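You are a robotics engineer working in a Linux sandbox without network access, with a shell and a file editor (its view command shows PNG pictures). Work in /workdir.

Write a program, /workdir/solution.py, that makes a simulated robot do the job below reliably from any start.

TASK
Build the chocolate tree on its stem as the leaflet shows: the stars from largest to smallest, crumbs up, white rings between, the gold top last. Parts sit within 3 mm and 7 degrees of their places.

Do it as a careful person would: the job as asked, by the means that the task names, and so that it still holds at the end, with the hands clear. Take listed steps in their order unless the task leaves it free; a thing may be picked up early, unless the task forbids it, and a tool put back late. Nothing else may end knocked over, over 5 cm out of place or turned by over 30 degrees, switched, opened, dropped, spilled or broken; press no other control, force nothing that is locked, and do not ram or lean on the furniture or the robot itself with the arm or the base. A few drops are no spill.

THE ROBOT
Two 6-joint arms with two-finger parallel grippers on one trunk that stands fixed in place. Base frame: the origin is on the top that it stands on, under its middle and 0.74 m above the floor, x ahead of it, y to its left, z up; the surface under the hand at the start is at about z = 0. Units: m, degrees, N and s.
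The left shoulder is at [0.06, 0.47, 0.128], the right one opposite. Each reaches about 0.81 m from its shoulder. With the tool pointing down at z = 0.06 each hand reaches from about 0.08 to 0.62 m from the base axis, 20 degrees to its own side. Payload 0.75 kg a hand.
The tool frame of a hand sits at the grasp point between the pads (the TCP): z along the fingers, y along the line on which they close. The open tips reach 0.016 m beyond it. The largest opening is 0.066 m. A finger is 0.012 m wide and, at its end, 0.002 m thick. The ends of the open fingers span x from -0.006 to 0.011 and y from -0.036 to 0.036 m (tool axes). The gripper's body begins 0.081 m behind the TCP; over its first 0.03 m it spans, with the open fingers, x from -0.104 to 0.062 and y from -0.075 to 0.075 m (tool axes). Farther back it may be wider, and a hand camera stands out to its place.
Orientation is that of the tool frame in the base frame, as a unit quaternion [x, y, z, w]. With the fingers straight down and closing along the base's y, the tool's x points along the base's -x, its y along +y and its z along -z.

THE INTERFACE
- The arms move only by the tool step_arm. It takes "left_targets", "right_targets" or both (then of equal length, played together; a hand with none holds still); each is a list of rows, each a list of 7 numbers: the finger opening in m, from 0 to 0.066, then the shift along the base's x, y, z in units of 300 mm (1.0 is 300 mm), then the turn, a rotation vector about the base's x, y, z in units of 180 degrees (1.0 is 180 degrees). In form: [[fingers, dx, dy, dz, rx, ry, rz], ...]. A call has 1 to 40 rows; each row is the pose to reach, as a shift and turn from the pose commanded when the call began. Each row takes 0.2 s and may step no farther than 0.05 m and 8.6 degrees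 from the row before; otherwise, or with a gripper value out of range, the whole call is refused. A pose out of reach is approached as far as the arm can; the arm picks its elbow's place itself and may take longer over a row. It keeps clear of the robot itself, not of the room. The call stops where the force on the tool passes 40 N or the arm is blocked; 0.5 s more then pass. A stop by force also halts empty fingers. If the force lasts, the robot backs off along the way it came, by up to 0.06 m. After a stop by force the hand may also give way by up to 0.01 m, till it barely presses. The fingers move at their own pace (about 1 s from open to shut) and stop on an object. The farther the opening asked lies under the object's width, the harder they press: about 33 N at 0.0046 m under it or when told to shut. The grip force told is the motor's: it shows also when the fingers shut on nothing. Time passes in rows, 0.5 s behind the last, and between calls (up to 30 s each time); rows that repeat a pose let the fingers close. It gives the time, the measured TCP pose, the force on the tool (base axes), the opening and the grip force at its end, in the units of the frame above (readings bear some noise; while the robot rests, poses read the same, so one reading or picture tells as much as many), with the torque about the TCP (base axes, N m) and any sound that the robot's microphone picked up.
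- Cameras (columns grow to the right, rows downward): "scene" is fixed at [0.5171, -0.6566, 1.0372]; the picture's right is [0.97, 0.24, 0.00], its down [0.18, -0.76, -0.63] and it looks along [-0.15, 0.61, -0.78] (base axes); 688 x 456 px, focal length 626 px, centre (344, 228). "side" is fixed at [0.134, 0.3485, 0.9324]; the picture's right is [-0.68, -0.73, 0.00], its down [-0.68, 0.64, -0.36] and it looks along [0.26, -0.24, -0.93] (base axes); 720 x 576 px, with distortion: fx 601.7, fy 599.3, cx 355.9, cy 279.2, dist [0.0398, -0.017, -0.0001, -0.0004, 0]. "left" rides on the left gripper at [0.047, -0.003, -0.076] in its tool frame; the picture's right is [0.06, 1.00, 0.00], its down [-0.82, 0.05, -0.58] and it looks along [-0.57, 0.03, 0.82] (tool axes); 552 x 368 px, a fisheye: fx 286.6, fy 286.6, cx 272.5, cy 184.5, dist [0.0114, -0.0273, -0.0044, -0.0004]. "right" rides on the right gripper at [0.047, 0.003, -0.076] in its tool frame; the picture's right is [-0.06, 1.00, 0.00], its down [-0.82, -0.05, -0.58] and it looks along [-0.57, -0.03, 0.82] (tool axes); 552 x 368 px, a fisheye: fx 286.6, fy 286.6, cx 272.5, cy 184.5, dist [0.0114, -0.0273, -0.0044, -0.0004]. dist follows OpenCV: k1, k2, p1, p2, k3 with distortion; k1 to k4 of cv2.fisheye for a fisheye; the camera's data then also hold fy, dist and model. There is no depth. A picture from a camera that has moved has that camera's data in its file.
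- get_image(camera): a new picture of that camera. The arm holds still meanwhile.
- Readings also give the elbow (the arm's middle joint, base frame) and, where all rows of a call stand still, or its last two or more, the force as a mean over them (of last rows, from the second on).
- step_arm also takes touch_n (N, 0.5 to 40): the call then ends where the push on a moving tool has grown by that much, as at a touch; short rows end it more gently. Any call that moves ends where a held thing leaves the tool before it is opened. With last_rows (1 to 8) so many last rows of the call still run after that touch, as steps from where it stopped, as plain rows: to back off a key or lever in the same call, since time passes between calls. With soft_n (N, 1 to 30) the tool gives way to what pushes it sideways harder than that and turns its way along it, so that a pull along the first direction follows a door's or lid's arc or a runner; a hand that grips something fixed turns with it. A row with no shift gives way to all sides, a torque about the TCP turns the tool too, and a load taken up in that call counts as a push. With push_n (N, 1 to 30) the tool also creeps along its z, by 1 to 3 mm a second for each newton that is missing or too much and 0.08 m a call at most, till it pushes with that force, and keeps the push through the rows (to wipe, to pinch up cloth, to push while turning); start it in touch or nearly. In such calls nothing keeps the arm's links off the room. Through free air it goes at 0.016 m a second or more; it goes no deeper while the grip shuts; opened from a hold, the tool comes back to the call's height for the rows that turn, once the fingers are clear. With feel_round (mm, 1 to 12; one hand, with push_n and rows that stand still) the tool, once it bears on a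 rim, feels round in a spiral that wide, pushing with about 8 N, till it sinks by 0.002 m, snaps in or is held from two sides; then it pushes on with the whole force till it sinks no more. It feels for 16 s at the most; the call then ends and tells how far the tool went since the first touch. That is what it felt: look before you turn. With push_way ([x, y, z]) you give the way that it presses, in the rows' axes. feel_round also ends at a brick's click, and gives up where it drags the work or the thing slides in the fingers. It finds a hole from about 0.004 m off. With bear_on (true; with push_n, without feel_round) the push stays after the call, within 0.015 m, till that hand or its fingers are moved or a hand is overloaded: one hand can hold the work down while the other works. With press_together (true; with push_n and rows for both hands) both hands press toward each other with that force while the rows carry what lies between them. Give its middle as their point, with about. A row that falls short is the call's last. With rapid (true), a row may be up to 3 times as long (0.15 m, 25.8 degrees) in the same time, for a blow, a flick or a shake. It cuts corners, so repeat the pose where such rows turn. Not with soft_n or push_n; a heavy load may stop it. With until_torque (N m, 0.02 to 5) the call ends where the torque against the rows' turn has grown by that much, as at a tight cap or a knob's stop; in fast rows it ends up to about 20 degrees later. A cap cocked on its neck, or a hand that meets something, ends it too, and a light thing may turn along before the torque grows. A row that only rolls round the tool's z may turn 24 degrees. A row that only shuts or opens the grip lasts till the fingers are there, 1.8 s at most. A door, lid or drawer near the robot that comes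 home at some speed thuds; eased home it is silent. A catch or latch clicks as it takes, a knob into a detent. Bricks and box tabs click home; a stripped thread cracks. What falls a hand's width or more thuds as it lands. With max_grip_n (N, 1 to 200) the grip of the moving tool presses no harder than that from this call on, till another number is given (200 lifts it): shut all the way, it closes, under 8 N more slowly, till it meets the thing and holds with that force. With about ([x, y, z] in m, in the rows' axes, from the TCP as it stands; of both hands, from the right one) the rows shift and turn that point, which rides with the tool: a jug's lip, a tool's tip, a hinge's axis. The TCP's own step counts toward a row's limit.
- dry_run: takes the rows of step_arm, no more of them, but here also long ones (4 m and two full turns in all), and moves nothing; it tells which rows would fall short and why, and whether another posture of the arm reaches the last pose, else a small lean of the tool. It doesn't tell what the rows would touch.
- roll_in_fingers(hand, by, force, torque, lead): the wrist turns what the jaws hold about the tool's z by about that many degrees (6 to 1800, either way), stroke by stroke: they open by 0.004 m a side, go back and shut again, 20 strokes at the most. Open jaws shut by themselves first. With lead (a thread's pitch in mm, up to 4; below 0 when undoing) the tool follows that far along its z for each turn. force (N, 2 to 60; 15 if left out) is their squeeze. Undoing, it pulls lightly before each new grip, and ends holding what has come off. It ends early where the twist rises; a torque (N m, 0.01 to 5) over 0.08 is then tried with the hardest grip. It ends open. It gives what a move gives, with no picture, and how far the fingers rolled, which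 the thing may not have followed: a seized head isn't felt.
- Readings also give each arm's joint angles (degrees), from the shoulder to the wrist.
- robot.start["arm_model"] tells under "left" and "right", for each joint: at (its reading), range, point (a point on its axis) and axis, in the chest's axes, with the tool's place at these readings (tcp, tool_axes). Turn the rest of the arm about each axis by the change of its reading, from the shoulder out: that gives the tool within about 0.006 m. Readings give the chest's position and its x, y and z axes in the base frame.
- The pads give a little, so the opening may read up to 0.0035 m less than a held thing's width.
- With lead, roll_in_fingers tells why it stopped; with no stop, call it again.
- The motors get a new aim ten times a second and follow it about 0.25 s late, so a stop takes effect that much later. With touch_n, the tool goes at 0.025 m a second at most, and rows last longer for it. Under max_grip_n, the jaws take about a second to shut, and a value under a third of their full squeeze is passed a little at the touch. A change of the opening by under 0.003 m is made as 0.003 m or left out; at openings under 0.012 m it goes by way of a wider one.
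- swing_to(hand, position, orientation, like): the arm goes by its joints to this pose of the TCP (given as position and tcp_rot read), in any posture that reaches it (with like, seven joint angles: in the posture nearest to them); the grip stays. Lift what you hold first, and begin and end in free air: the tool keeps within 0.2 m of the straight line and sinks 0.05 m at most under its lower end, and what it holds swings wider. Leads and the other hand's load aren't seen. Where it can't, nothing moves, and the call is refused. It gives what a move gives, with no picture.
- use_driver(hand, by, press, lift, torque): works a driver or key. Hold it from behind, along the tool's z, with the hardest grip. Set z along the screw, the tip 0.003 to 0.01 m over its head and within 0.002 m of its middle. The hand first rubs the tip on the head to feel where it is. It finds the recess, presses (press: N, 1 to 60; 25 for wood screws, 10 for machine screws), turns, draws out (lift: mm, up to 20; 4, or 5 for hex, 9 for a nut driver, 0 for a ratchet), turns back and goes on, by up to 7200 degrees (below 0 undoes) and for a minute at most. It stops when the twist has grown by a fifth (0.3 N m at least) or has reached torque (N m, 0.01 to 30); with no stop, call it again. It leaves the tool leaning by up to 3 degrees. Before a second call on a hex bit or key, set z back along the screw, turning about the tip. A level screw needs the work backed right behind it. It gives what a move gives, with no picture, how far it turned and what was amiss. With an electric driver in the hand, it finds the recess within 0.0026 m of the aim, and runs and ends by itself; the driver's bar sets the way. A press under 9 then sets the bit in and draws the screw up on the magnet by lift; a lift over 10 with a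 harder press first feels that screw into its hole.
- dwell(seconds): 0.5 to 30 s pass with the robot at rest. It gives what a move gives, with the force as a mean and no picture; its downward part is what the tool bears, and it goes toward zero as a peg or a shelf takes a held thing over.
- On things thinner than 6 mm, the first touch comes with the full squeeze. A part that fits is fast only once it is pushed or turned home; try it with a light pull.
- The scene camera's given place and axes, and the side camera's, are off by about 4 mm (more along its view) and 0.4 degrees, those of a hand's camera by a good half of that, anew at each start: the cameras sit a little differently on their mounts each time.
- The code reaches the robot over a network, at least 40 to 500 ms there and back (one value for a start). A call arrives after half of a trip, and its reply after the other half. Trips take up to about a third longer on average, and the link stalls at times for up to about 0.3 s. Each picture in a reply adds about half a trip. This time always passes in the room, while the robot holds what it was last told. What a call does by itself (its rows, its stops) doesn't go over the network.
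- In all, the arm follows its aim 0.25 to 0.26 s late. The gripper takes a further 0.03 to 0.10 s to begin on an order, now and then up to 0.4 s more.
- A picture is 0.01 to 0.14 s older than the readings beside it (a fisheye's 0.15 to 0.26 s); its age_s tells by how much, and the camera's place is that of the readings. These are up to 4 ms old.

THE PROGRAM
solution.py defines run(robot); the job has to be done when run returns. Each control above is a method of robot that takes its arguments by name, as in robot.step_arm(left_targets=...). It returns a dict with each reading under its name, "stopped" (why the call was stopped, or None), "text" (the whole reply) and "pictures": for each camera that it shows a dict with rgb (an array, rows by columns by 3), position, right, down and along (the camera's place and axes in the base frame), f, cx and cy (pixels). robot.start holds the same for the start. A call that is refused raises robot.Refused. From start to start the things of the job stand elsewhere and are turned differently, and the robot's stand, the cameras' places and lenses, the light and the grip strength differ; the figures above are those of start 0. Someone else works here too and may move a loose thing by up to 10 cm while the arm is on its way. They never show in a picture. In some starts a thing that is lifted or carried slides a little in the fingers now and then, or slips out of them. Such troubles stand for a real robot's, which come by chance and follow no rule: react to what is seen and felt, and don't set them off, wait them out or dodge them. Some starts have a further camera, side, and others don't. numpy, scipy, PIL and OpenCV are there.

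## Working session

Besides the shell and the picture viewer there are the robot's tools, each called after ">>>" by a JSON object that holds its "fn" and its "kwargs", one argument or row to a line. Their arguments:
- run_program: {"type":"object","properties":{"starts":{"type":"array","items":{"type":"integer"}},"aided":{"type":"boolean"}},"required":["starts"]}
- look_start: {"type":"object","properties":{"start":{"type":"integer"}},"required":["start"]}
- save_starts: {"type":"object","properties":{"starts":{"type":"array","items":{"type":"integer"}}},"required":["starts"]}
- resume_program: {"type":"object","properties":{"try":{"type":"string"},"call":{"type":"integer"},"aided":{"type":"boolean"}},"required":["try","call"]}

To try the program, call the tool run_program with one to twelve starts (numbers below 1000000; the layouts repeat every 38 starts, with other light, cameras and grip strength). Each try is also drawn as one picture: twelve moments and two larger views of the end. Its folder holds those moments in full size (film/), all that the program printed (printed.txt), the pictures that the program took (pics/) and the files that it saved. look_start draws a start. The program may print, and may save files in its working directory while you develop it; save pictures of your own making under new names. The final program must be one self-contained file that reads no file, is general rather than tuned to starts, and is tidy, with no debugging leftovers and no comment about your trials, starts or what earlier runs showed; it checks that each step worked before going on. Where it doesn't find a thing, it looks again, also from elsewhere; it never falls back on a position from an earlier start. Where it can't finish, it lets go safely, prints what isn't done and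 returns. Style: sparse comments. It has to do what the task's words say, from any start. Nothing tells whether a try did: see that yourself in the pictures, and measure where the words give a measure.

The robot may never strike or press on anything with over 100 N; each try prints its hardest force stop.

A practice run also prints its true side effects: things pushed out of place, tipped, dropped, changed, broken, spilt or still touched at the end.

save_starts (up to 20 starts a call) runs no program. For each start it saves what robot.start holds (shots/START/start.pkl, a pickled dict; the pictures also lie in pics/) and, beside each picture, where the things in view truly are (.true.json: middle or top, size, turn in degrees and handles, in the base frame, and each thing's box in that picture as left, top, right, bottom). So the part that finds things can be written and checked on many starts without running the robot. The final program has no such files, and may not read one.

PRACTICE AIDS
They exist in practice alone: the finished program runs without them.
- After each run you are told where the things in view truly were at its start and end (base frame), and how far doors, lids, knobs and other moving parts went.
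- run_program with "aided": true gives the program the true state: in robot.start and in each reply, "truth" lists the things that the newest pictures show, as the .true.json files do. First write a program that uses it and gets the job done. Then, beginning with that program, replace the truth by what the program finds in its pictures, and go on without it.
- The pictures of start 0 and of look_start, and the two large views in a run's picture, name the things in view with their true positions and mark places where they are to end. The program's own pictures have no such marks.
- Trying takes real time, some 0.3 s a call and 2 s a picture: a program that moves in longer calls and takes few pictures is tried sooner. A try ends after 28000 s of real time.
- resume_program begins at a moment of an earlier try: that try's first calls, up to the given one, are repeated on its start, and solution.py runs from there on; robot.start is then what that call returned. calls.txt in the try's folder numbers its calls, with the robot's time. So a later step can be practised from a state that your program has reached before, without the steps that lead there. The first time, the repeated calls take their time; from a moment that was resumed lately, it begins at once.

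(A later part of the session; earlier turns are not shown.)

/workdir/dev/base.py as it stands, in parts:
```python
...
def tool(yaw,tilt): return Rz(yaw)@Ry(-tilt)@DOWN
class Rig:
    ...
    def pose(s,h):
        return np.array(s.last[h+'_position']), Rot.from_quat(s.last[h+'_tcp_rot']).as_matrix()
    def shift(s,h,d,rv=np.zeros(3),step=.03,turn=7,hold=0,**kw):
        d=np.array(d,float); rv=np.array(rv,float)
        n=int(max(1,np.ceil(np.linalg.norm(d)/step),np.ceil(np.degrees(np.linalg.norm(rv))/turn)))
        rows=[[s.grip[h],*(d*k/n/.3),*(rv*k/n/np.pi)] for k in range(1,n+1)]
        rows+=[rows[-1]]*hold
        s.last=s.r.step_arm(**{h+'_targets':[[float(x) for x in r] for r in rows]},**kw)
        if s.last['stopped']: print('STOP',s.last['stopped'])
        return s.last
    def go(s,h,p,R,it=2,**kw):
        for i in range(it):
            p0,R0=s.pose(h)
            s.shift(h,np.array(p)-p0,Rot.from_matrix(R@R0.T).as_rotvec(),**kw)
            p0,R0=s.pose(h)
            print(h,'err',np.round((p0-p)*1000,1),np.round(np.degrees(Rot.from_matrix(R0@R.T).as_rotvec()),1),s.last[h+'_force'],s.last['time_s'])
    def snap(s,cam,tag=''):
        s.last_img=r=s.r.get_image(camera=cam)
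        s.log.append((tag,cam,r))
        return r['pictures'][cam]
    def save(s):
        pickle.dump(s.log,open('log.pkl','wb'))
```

>>> {"fn": "run_program", "kwargs": {
  "starts": [0],
  "aided": true
}}

```text
start 0: the program ran to its end; ended at 27 s after 33 calls; force stops 0; side effects: none; picture: runs/004_start0/film.png
truly, at the start (base frame, m): chocolate tree stem middle [0.334, 0.103, 0.073], turned -92.0 degrees; largest chocolate star middle [0.158, 0.239, 0.006], turned -74.0 degrees; white chocolate ring middle [0.467, 0.12, 0.006], turned -78.0 degrees; large chocolate star middle [0.165, 0.055, 0.006], turned 155.0 degrees; white chocolate ring middle [0.488, -0.016, 0.006], turned -180.0 degrees; medium chocolate star middle [0.305, 0.243, 0.006], turned -95.0 degrees; white chocolate ring middle [0.442, 0.26, 0.006], turned -66.0 degrees; small chocolate star middle [0.257, -0.141, 0.006], turned -74.0 degrees; white chocolate ring middle [0.467, -0.108, 0.006], turned -70.0 degrees; smallest chocolate star middle [0.32, 0.352, 0.006], turned -52.0 degrees; gold tree top middle [0.33, -0.125, 0.026], turned -111.0 degrees; tree leaflet middle [0.655, 0.187, 0.133], turned -90.0 degrees
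truly, at the end (base frame, m): chocolate tree stem middle [0.334, 0.103, 0.073], turned -92.0 degrees; largest chocolate star middle [0.158, 0.239, 0.006], turned -74.0 degrees; white chocolate ring middle [0.467, 0.12, 0.006], turned -78.0 degrees; large chocolate star middle [0.165, 0.055, 0.006], turned 155.0 degrees; white chocolate ring middle [0.488, -0.016, 0.006], turned -180.0 degrees; medium chocolate star middle [0.305, 0.243, 0.006], turned -95.0 degrees; white chocolate ring middle [0.442, 0.26, 0.006], turned -66.0 degrees; small chocolate star middle [0.257, -0.141, 0.006], turned -74.0 degrees; white chocolate ring middle [0.467, -0.108, 0.006], turned -70.0 degrees; smallest chocolate star middle [0.32, 0.352, 0.006], turned -52.0 degrees; gold tree top middle [0.33, -0.125, 0.026], turned -111.0 degrees; tree leaflet middle [0.655, 0.187, 0.133], turned -90.0 degrees; cereal bowl middle [0.66, 0.61, 0.034], turned -90.0 degrees; pie dish middle [0.61, -0.43, 0.023], turned -90.0 degrees
oot_top_z': [0.0, 0.051]}, {'name': 'tree leaflet', 'centre': [0.655, 0.187, 0.133], 'size': [0.42, 0.193, 0.265], 'yaw': -90.0, 'tilt': 0, 'foot_top_z': [0.0, 0.265]}]
time_s: 1.8
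left_position: [0.3655, 0.201, 0.2152]
left_tcp_rot: [0.002, 1.0, 0.005, -0.006]
left_force: [-0.9, 0.6, -0.1]
left_torque: [0.04, -0.05, 0.03]
left_gripper_width: 0.0659
left_grip_force: 0.1
left_joint angles: [41.4, 10.0, 0.0, 79.7, 0.0, 91.3, 41.1]
left_elbow: [0.143, 0.3971, 0.4131]
right_position: [0.3336, -0.2688, 0.2649]
right_tcp_rot: [-0.001, 1.0, -0.005, -0.006]
right_force: [7.3, 5.9, 3.6]
right_torque: [0.26, -0.17, 0.0]
right_gripper_width: 0.0659
right_grip_force: 0.1
right_joint angles: [36.4, -2.8, 0.0, 86.3, -0.1, 97.4, 36.2]
right_elbow: [0.0961, -0.443, 0.431]
right joints allow a turn about the tool's z of: [140.0, -210.0]
chest position: [0.0001, -0.0001, 0.1279]
chest axes: [[1.0, 0.0, 0.0], [0.0, 1.0, 0.0], [0.0, 0.0, 1.0]]
dict_keys(['stopped', 'text', 'time_s', 'left_position', 'left_tcp_rot', 'left_force', 'left_torque', 'left_gripper_width', 'left_grip_force', 'left_joint angles', 'left_elbow', 'right_position', 'right_tcp_rot', 'right_force', 'right_torque', 'right_gripper_width', 'right_grip_force', 'right_joint angles', 'right_elbow', "right joints allow a turn about the tool's z of", 'chest position', 'chest axes', 'truth', 'pictures']) []
left err [-2.5  4.5 -4.5] [ 0.5  0.6 -0.2] [-11.1, 13.1, -1.0] 4.3
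left err [ 0.4 -2.3 -0.1] [-0.  -0.4  0.1] [-15.0, 16.4, -2.3] 5.5
left err [-0.5 -1.3 -2.4] [ 0.1  0.1 -0.1] [-11.4, 10.0, -2.5] 6.8
left err [-0.   1.4  2.3] [-0.2  0.1 -0.2] [-12.6, 13.5, -0.1] 7.9
left err [ 1.7 -0.7 -8.3] [0.1 0.6 0.2] [13.4, -8.3, -1.6] 10.0
left err [-0.5 -2.1  3.8] [-0.3 -0.  -0.2] [13.6, -4.4, -2.5] 12.1
left err [-1.5  0.7  0.9] [-0.5 -0.4  0. ] [-6.2, 1.2, -3.8] 13.6
left err [ 0.2 -0.3  4.1] [ 0.1 -0.5 -0.1] [-12.7, 6.5, -2.5] 15.0
left err [-0.3  0.3  1.2] [ 0.3  0.1 -0.3] [-13.6, 9.0, -3.7] 16.5
left err [ 2.1 -0.4 -1. ] [ 0.2 -0.   0.1] [-15.3, 13.5, -5.1] 18.0
left err [ 2.4 68.7 -9.3] [0.6 0.5 0.3] [3.4, -4.3, -0.4] 19.1
left err [-33.5  68.5 -84.4] [0.7 0.7 0.4] [-1.7, 2.2, -4.2] 20.2
left err [-34.  -11.2 -76.8] [0.3 0.3 0.4] [-3.9, 3.7, -1.1] 21.2
left err [ -7.9 -17.1 -15.9] [-0.1  0.3  0.2] [-2.4, 2.7, -0.8] 23.1
left err [ 3.2 -0.5 -5.9] [-0.2  0.3  0.2] [21.0, -9.3, 7.5] 24.8
left err [-1.2  0.4  2.5] [-0.6  0.2 -0.3] [19.4, -4.5, 5.4] 26.4
taken
dict_keys(['stopped', 'text', 'taken', 'truth', 'pictures'])
```

```bash
cd /workdir; ls runs/004_start0 runs/004_start0/*/; cat runs/004_start0/calls.txt | head; python3 -c "
import cv2,glob,numpy as np
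fs=sorted(glob.glob('runs/004_start0/pics/*left.png'))[1:]
print(fs)
ims=[cv2.imread(f)[::-1,::-1] for f in fs]
while len(ims)%4: ims.append(ims[0]*0)
cv2.imwrite('dev/v.jpg',np.vstack([np.hstack(ims[i:i+4]) for i in range(0,len(ims),4)]),[1,92])
"
```

```text
runs/004_start0:
calls.txt
film
film.png
log.pkl
pics
printed.txt
solution.py

runs/004_start0/film/:
00_0s.png
01_0s.png
02_6s.png
03_6s.png
04_12s.png
05_12s.png
06_18s.png
07_18s.png
08_23s.png
09_23s.png
10_27s.png
11_27s.png

runs/004_start0/pics/:
000_left.json
000_left.png
000_right.json
000_right.png
000_scene.json
000_scene.png
000_side.json
000_side.png
003_left.json
003_left.png
006_left.json
006_left.png
008_left.json
008_left.png
010_left.json
010_left.png
012_left.json
012_left.png
015_left.json
015_left.png
017_left.json
017_left.png
019_left.json
019_left.png
021_left.json
021_left.png
024_left.json
024_left.png
026_left.json
026_left.png
028_left.json
028_left.png
030_left.json
030_left.png
033_left.json
033_left.png
035_left.json
035_left.png
037_left.json
037_left.png
1 1.8 s step_arm
2 4.3 s step_arm
3 4.4 s get_image
4 5.5 s step_arm
5 5.7 s get_image
6 6.8 s step_arm
7 7.0 s get_image
8 7.9 s step_arm
9 8.0 s get_image
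10 10.0 s step_arm
['runs/004_start0/pics/003_left.png', 'runs/004_start0/pics/006_left.png', 'runs/004_start0/pics/008_left.png', 'runs/004_start0/pics/010_left.png', 'runs/004_start0/pics/012_left.png', 'runs/004_start0/pics/015_left.png', 'runs/004_start0/pics/017_left.png', 'runs/004_start0/pics/019_left.png', 'runs/004_start0/pics/021_left.png', 'runs/004_start0/pics/024_left.png', 'runs/004_start0/pics/026_left.png', 'runs/004_start0/pics/028_left.png', 'runs/004_start0/pics/030_left.png', 'runs/004_start0/pics/033_left.png', 'runs/004_start0/pics/035_left.png', 'runs/004_start0/pics/037_left.png']
```

View /workdir/dev/v.jpg

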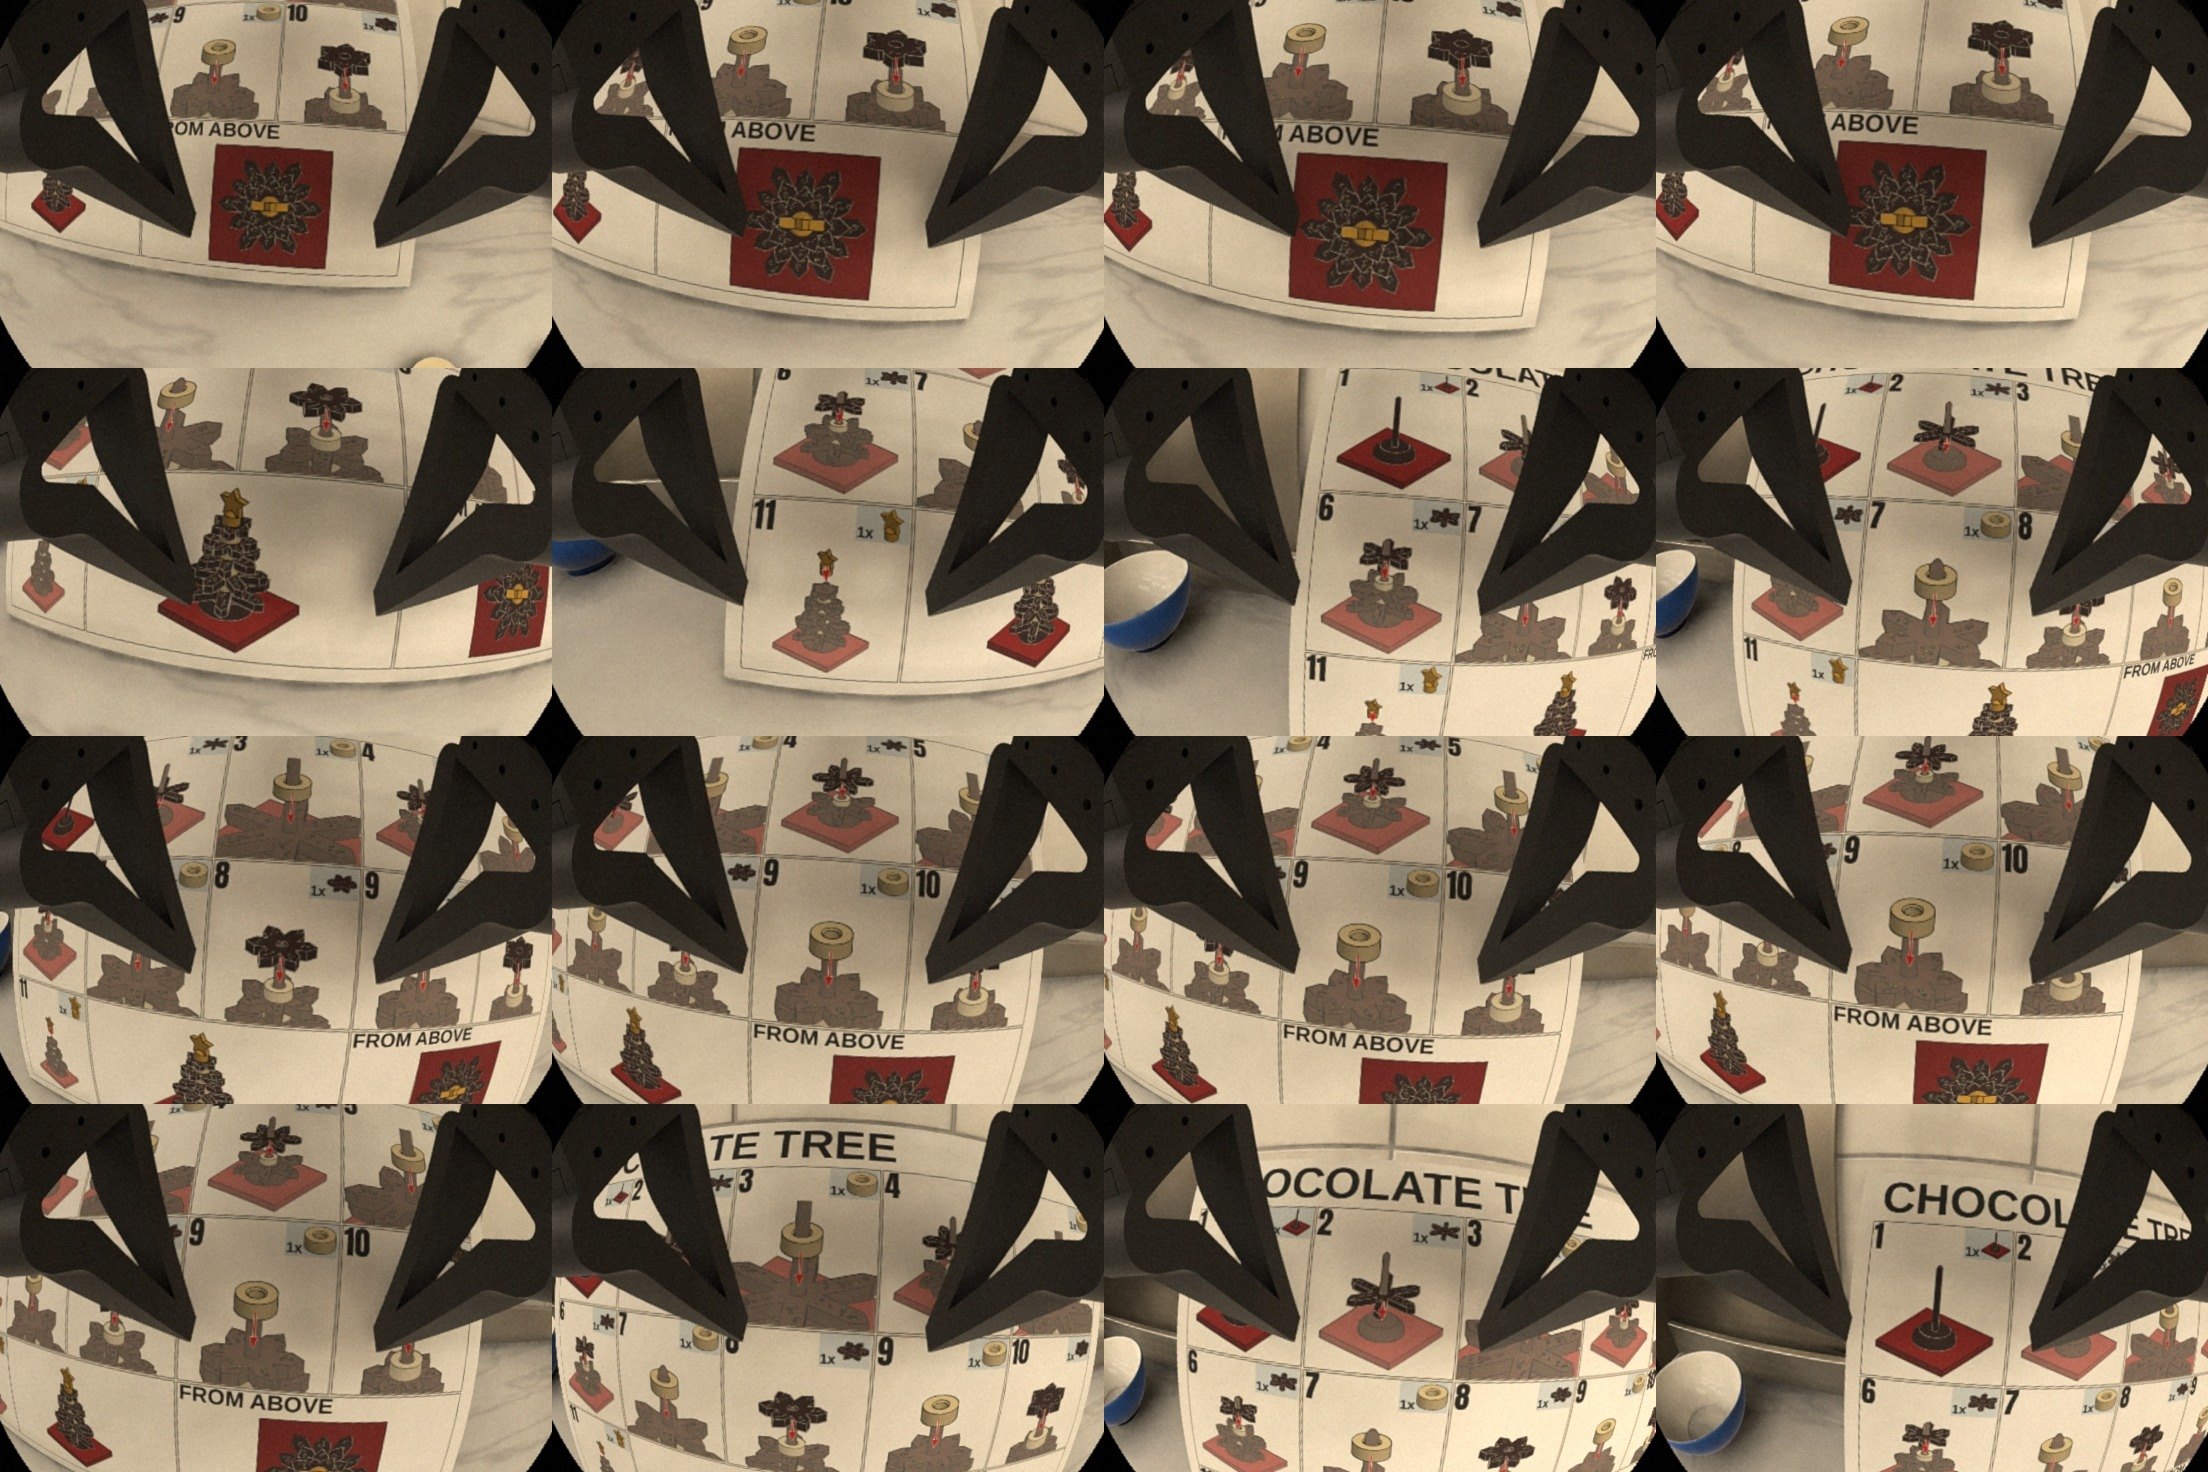

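```bash
cd /workdir; cat > dev/leaf.py <<'E'
import cv2,json,numpy as np
K=np.array([[286.6,0,272.5],[0,286.6,184.5],[0,0,1]]);D=np.array([0.0114, -0.0273, -0.0044, -0.0004])
acc=[]
for n in ['003','006','008','010']:
    im=cv2.imread(f'runs/004_start0/pics/{n}_left.png')
    K2=np.array([[1200,0,700],[0,1200,600],[0,0,1.]])
    m=cv2.fisheye.initUndistortRectifyMap(K,D,np.eye(3),K2,(1400,1200),cv2.CV_32FC1)
    u=cv2.remap(im,*m,cv2.INTER_CUBIC)[::-1,::-1].copy()
    b,g,r=[u[...,i].astype(float) for i in range(3)]
    red=((r>1.9*g)&(r>55)).astype(np.uint8)
    red=cv2.morphologyEx(red,cv2.MORPH_OPEN,np.ones((7,7)))
    n_,lab,st,_=cv2.connectedComponentsWithStats(red)
    k=1+np.argmax(st[1:,4]); pts=cv2.convexHull(np.argwhere(lab==k)[:,::-1].astype(np.int32))[:,0]
    c=[pts[np.argmin(pts@d)] for d in ([1,1],[-1,1],[-1,-1],[1,-1])]
    H=cv2.getPerspectiveTransform(np.float32(c),np.float32([[50,50],[950,50],[950,950],[50,950]]))
    w=cv2.warpPerspective(u,H,(1000,1000),flags=cv2.INTER_CUBIC)
    if acc:
        M=np.eye(3,dtype=np.float32)
        _,M=cv2.findTransformECC(cv2.cvtColor(acc[0],6),cv2.cvtColor(w,6),M,cv2.MOTION_HOMOGRAPHY,(3,100,1e-6),None,9)
        w=cv2.warpPerspective(w,M,(1000,1000),flags=cv2.INTER_CUBIC|cv2.WARP_INVERSE_MAP)
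    acc.append(w)
a=np.mean(acc,0).astype(np.float32); a=a+1.0*(a-cv2.GaussianBlur(a,(0,0),8))
a=np.clip((np.clip(a,0,255)/140)**.8*255,0,255).astype(np.uint8)
cv2.imwrite('dev/v.png',a)
E
python3 dev/leaf.py
```

```text
(no output)
```

View /workdir/dev/v.png

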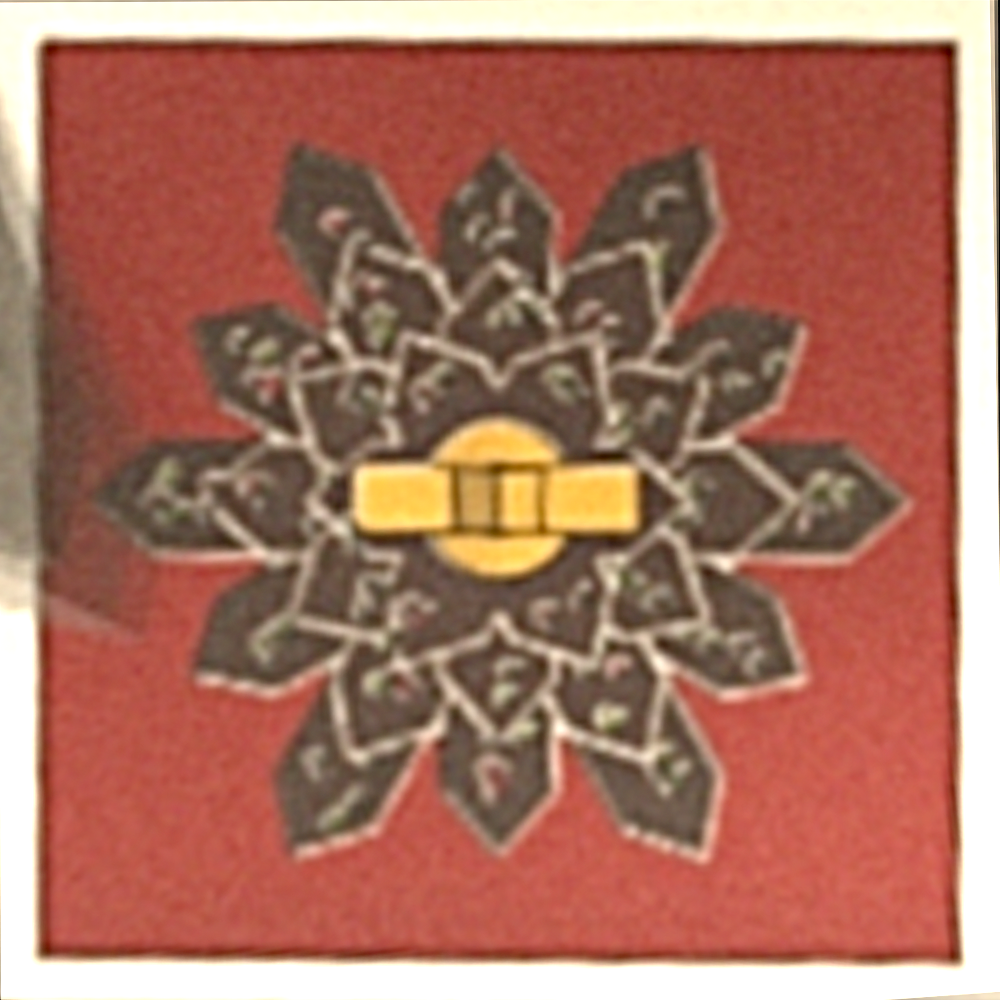

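View /workdir/runs/004_start0/film.png

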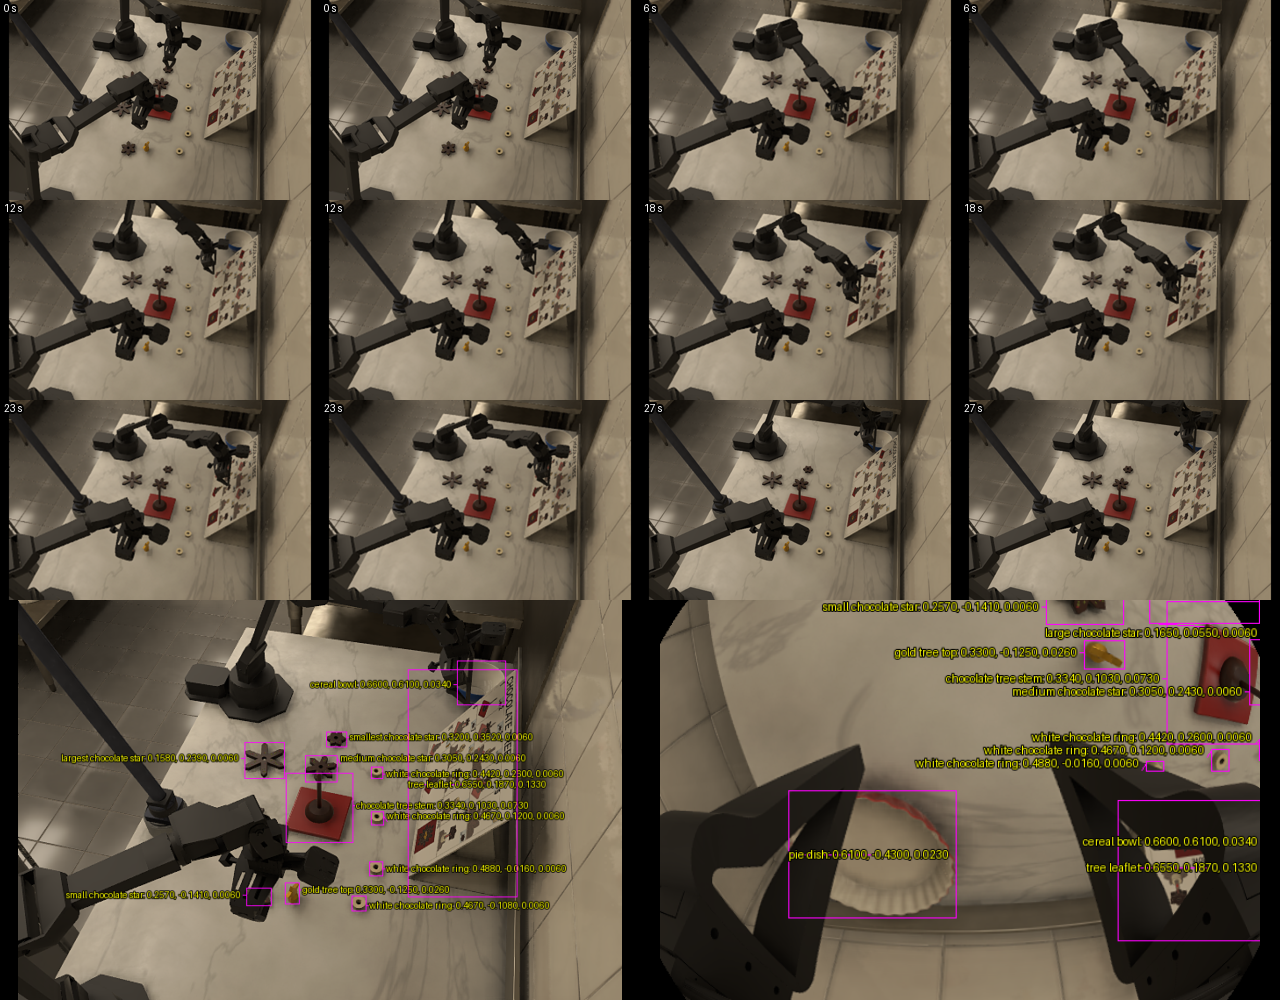

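```bash
cd /workdir; cat dev/base.py > solution.py; cat >> solution.py <<'E'
def run(robot):
    g=Rig(robot)
    T={t['name']:np.array(t['centre']) for t in robot.start['truth']}
    S=T['chocolate tree stem']*[1,1,0]
    def view(h,pt,yaw,tilt,dist,tag=''):
        R=tool(yaw,tilt); al=R@[-.57,0,.82]
        g.go(h,np.array(pt)-al*dist-R@[.047,0,-.076],R,it=1)
        g.log.append(('move',h,g.last)); g.snap(h,tag)
    def up(h,z=.22):
        p,R=g.pose(h); g.shift(h,[0,0,z-p[2]])
    g.shift('right',[0,-.2,.05])
    for yaw,tilt,d in [(0,0,.27),(0,-20,.27),(0,-35,.26),(-45,0,.27),(-45,-20,.27),(-90,0,.27),(-90,-20,.27),(45,0,.27),(45,-20,.27),(90,-20,.27),(135,-20,.27),(-135,-20,.27),(-45,20,.27)]:
        if abs(yaw)==135 : 
            if yaw<0: view('left',S+[0,0,.06],0,0,.27)
        view('left',S+[0,0,.06],yaw,tilt,d)
    view('left',S+[0,0,.13],-45,30,.16)
    view('left',S+[0,0,.14],-45,50,.125)
    view('left',S+[0,0,.14],-45,50,.085)
    view('left',S+[0,0,.14],-45,50,.16)
    view('left',S+[0,0,.075],-45,50,.17)
    view('left',S+[0,0,.03],-45,40,.16)
    view('left',S+[0,0,.03],-45,40,.13)
    up('left')
    view('left',T['largest chocolate star'],-60,-20,.2)
    view('left',T['largest chocolate star'],-60,-30,.13)
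    up('left',.12)
    view('left',T['smallest chocolate star'],-30,-30,.2)
    view('left',T['smallest chocolate star'],-30,-30,.125)
    view('left',T['smallest chocolate star'],-30,20,.14)
    up('left',.12)
    view('left',[.442,.26,.006],-30,20,.2)
    view('left',[.442,.26,.006],-30,20,.14)
    view('left',[.442,.26,.006],-30,-30,.125)
    up('left',.25)
    G=T['gold tree top']
    view('right',G,70,0,.22)
    view('right',G,70,40,.16)
    view('right',G,70,40,.12)
    up('right',.12)
    view('right',G,-15,0,.2)
    view('right',G,-15,35,.14)
    view('right',G,-15,0,.14)
    view('right',G,-15,-30,.15)
    up('right',.2)
    g.save()
E
```

```text
(no output)
```

>>> {"fn": "run_program", "kwargs": {
  "starts": [0],
  "aided": true
}}

```text
start 0: the program ran to its end; ended at 89 s after 79 calls; force stops 0; side effects: none; picture: runs/005_start0/film.png
truly, at the start (base frame, m): chocolate tree stem middle [0.334, 0.103, 0.073], turned -92.0 degrees; largest chocolate star middle [0.158, 0.239, 0.006], turned -74.0 degrees; white chocolate ring middle [0.467, 0.12, 0.006], turned -78.0 degrees; large chocolate star middle [0.165, 0.055, 0.006], turned 155.0 degrees; white chocolate ring middle [0.488, -0.016, 0.006], turned -180.0 degrees; medium chocolate star middle [0.305, 0.243, 0.006], turned -95.0 degrees; white chocolate ring middle [0.442, 0.26, 0.006], turned -66.0 degrees; small chocolate star middle [0.257, -0.141, 0.006], turned -74.0 degrees; white chocolate ring middle [0.467, -0.108, 0.006], turned -70.0 degrees; smallest chocolate star middle [0.32, 0.352, 0.006], turned -52.0 degrees; gold tree top middle [0.33, -0.125, 0.026], turned -111.0 degrees; tree leaflet middle [0.655, 0.187, 0.133], turned -90.0 degrees
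truly, at the end (base frame, m): chocolate tree stem middle [0.334, 0.103, 0.073], turned -92.0 degrees; largest chocolate star middle [0.158, 0.239, 0.006], turned -74.0 degrees; white chocolate ring middle [0.467, 0.12, 0.006], turned -78.0 degrees; large chocolate star middle [0.165, 0.055, 0.006], turned 155.0 degrees; white chocolate ring middle [0.488, -0.016, 0.006], turned -180.0 degrees; medium chocolate star middle [0.305, 0.243, 0.006], turned -95.0 degrees; white chocolate ring middle [0.442, 0.26, 0.006], turned -66.0 degrees; small chocolate star middle [0.264, -0.124, 0.006], turned -74.0 degrees; white chocolate ring middle [0.467, -0.108, 0.006], turned -70.0 degrees; smallest chocolate star middle [0.32, 0.352, 0.006], turned -52.0 degrees; gold tree top middle [0.33, -0.125, 0.026], turned -111.0 degrees; tree leaflet middle [0.655, 0.187, 0.133], turned -90.0 degrees; cereal bowl middle [0.66, 0.61, 0.034], turned -90.0 degrees
left err [-1.3  2.8  0. ] [ 0.5  0.  -0.3] [-4.2, 8.9, -4.7] 3.9
left err [ 2.4 -1.9 -0.4] [ 0.3 -0.5  0.9] [-9.2, 10.9, -5.8] 5.4
left err [-4.1 -0.7  0.4] [-0.5 -1.3  0.3] [-15.3, 13.0, -7.9] 6.8
left err [ 0.2 -1.9 -1.4] [ 0.5  1.2 -0. ] [5.5, -9.3, 2.7] 9.3
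left err [-1.8  2.6  1.2] [-0.4 -0.4 -0.3] [-7.7, 9.5, -5.0] 10.8
left err [ 1.5 -2.1 -2.6] [0.5 1.3 0.2] [9.4, -8.4, 2.9] 13.0
left err [-2.   1.7  2.3] [-1.1 -0.  -0.9] [-7.6, 10.9, -5.0] 14.5
left err [1.3 0.7 1.2] [1.5 0.9 0.5] [-3.8, 9.3, -1.3] 19.4
left err [ 2.4 -3.3 -9. ] [1.1 0.3 0.6] [11.6, -14.0, 5.8] 20.9
left err [ 0.2  0.8 -2. ] [ 0.9 -0.5 -0.4] [9.7, -10.7, 3.6] 23.2
left err [-11.5  -2.9  -0.5] [  1.4  -0.3 -13. ] [4.5, -7.4, 0.5] 25.3
left err [ 1.2 -2.1  5.2] [0.8 3.  0.5] [6.5, -12.2, 2.3] 29.7
left err [-2.6  1.   2.2] [1.3 2.1 0.3] [5.4, -8.2, 5.9] 34.7
left err [0.8 2.1 4. ] [ 1.8 -0.2  0.4] [3.8, -7.6, 2.2] 38.4
left err [-4.   4.4 -2.2] [ 0.1  0.2 -0.2] [-3.9, 6.1, -1.3] 39.8
left err [ 4.8 -2.4  6.5] [-1.2 -0.8  0.5] [-0.3, -1.5, 3.9] 41.5
left err [-4.9  2.2 -6.6] [ 1.   0.5 -0.5] [-5.0, 6.9, 0.7] 42.8
left err [ 4.8 -4.1  1.1] [-0.1 -0.2 -0.1] [5.4, -8.1, -1.6] 44.2
left err [-0.8  1.3  5.5] [-1.1  0.1  0.6] [1.7, 0.1, 2.9] 45.7
left err [-3.4  3.6 -5. ] [ 0.9 -0.4 -0.9] [-4.1, 5.8, 1.7] 47.1
left err [-1.1 -0.3  0.3] [0.3 0.3 0.2] [-5.3, 6.7, 3.1] 48.3
left err [ 3.2 -2.3 16.7] [-2.  -1.1  1.1] [0.2, -1.0, 2.9] 53.1
left err [-3.9  6.2 -2.4] [ 0.9  0.4 -0.4] [-3.5, 7.2, 1.2] 54.5
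left err [-1.7 -2.4  4.9] [-0.7 -0.4  0.4] [-8.7, 3.7, -1.3] 58.1
left err [ 3.2 -2.   2.8] [-0.5 -0.6 -0.3] [1.4, -0.7, 3.7] 59.5
left err [-1.   1.5 -2.2] [0.5 0.9 0. ] [6.0, -3.3, -2.6] 62.0
left err [-1.1  2.5  2.8] [ 0.  -0.3  0.1] [-6.0, 3.7, 0.9] 65.1
left err [-0.5  0.1  0.4] [ 0.  -0.4  0. ] [-7.2, 4.1, 2.1] 66.6
left err [ 3.4 -1.2 -0.6] [-0.5 -0.1  0.2] [-12.2, 6.5, -0.4] 69.0
right err [-0.7 -2.5  4.2] [ 0.5  0.7 -0.4] [-0.4, -1.8, 2.4] 73.8
right err [-0.6  2.8  0.2] [ 0.  -0.8  1. ] [0.9, 0.6, 3.2] 75.9
right err [-1.4 -3.  -0.1] [ 0.3  0.6 -1.2] [-4.8, -6.4, 7.2] 77.2
right err [2.8 0.4 8.2] [-1.5 -1.2  1.2] [-3.5, -9.1, -1.6] 82.1
right err [-1.2  1.8  3.9] [ 0.7  0.4 -0.4] [-0.2, -0.1, 4.4] 84.0
right err [-0.6 -3.8 -8.1] [-1.1 -0.4  0.1] [-2.3, -4.4, -2.8] 85.8
right err [1.  1.7 4. ] [ 0.5 -0.3 -0.9] [-8.7, -7.9, -0.8] 87.7
```

```bash
cd /workdir; cat > dev/sheet.py <<'E'
import cv2,glob,numpy as np,sys
def sheet(ims,out,cols=4,scale=1):
    ims=[cv2.resize(i,None,fx=scale,fy=scale,interpolation=cv2.INTER_CUBIC if scale>1 else cv2.INTER_AREA) for i in ims]
    h=max(i.shape[0] for i in ims); w=max(i.shape[1] for i in ims)
    ims=[cv2.copyMakeBorder(i,0,h-i.shape[0],0,w-i.shape[1],0) for i in ims]
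    while len(ims)%cols: ims.append(ims[0]*0)
    cv2.imwrite(out,np.vstack([np.hstack(ims[i:i+cols]) for i in range(0,len(ims),cols)]),[1,90])
if __name__=='__main__':
    d=sys.argv[1]; a,b=int(sys.argv[2]),int(sys.argv[3])
    fs=[f for f in sorted(glob.glob(d+'/pics/*.png')) if not f.split('/')[-1].startswith('000')][a:b]
    ims=[]
    for k,f in enumerate(fs):
        im=cv2.imread(f); cv2.putText(im,f'{a+k} '+f.split('/')[-1][:-4],(5,360),0,.6,(0,255,255),2); ims.append(im)
    sheet(ims,'/workdir/dev/v.jpg',int(sys.argv[4]) if len(sys.argv)>4 else 4,float(sys.argv[5]) if len(sys.argv)>5 else 1)
E
python3 dev/sheet.py runs/005_start0 0 16; cp dev/v.jpg dev/v0.jpg; python3 dev/sheet.py runs/005_start0 16 36
```

```text
(no output)
```

View /workdir/dev/v0.jpg

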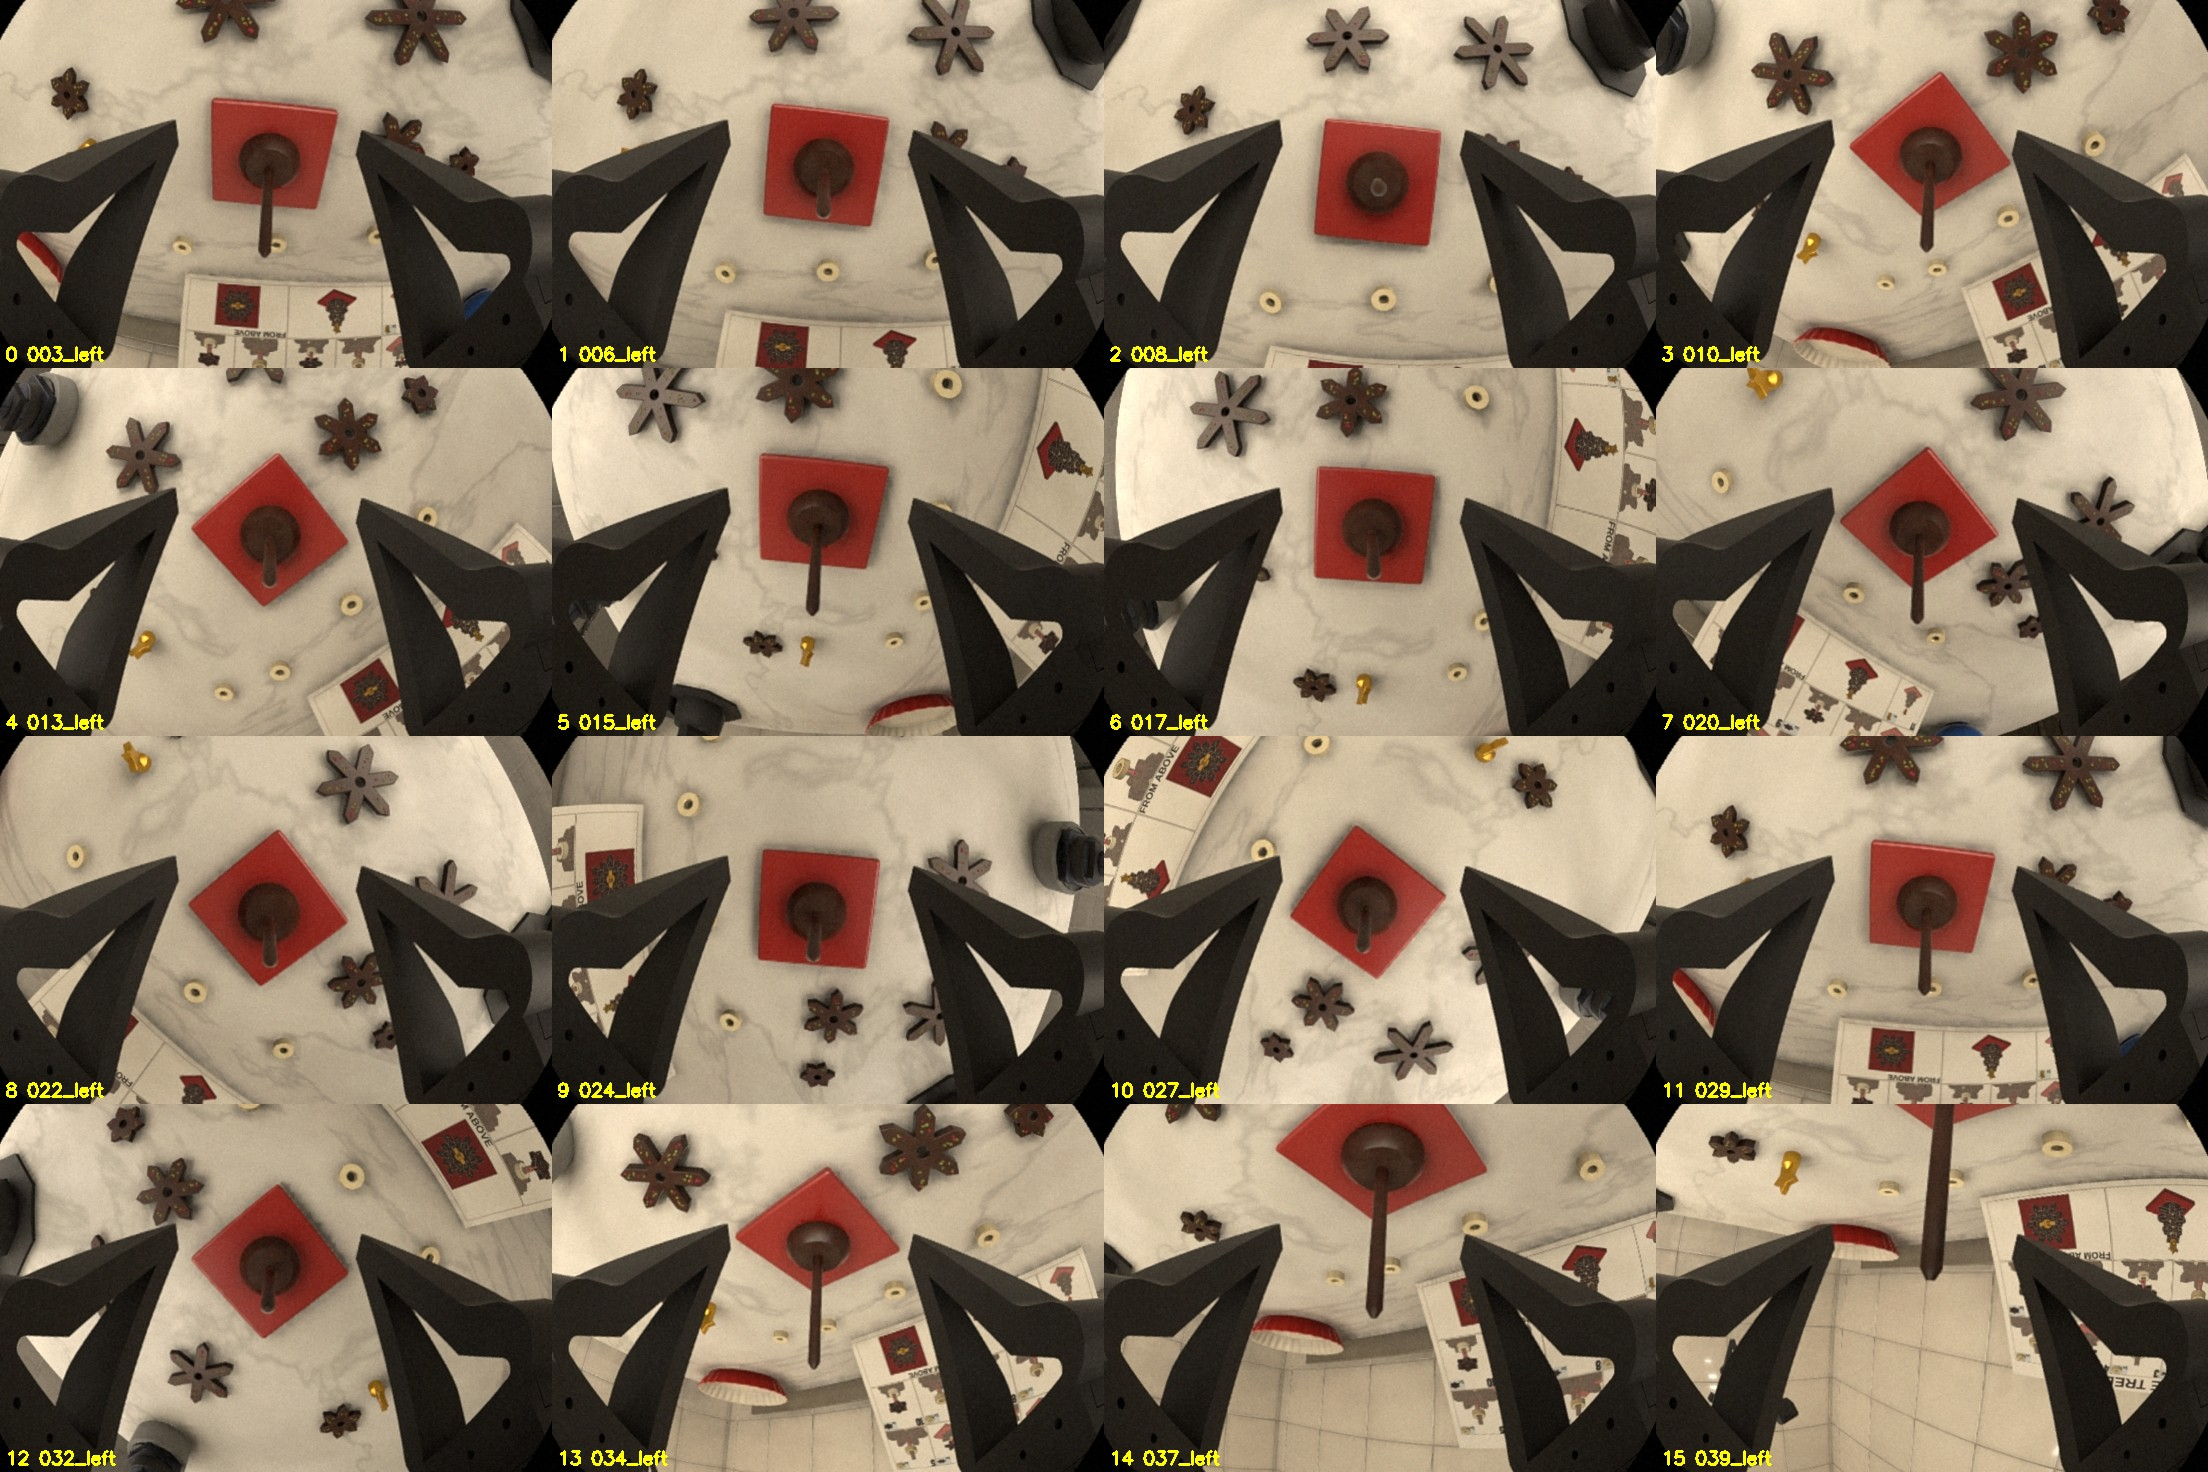

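View /workdir/dev/v.jpg

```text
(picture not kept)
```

```bash
cd /workdir; python3 - <<'E'
import cv2,numpy as np,sys
sys.path.insert(0,'dev')
from sheet import sheet
def c(n,x,y,r,g=1):
    im=cv2.imread(f'runs/005_start0/pics/{n}.png')[y-r:y+r,x-r:x+r]
    im=(255*(im/255.)**g).astype(np.uint8)
    return cv2.resize(im,(600,600),interpolation=cv2.INTER_CUBIC)
sheet([c('041_left',288,200,30,.6),c('050_left',281,150,75,.6),c('056_left',277,198,50,.6),c('062_left',273,171,62,.6),c('073_left',272,176,42),c('087_right',264,170,60,.7),c('081_right',265,186,66,.7),c('089_right',283,183,50,.7),c('092_right',276,178,45,.7)],'dev/v.jpg',3)
E
```

```text
(no output)
```

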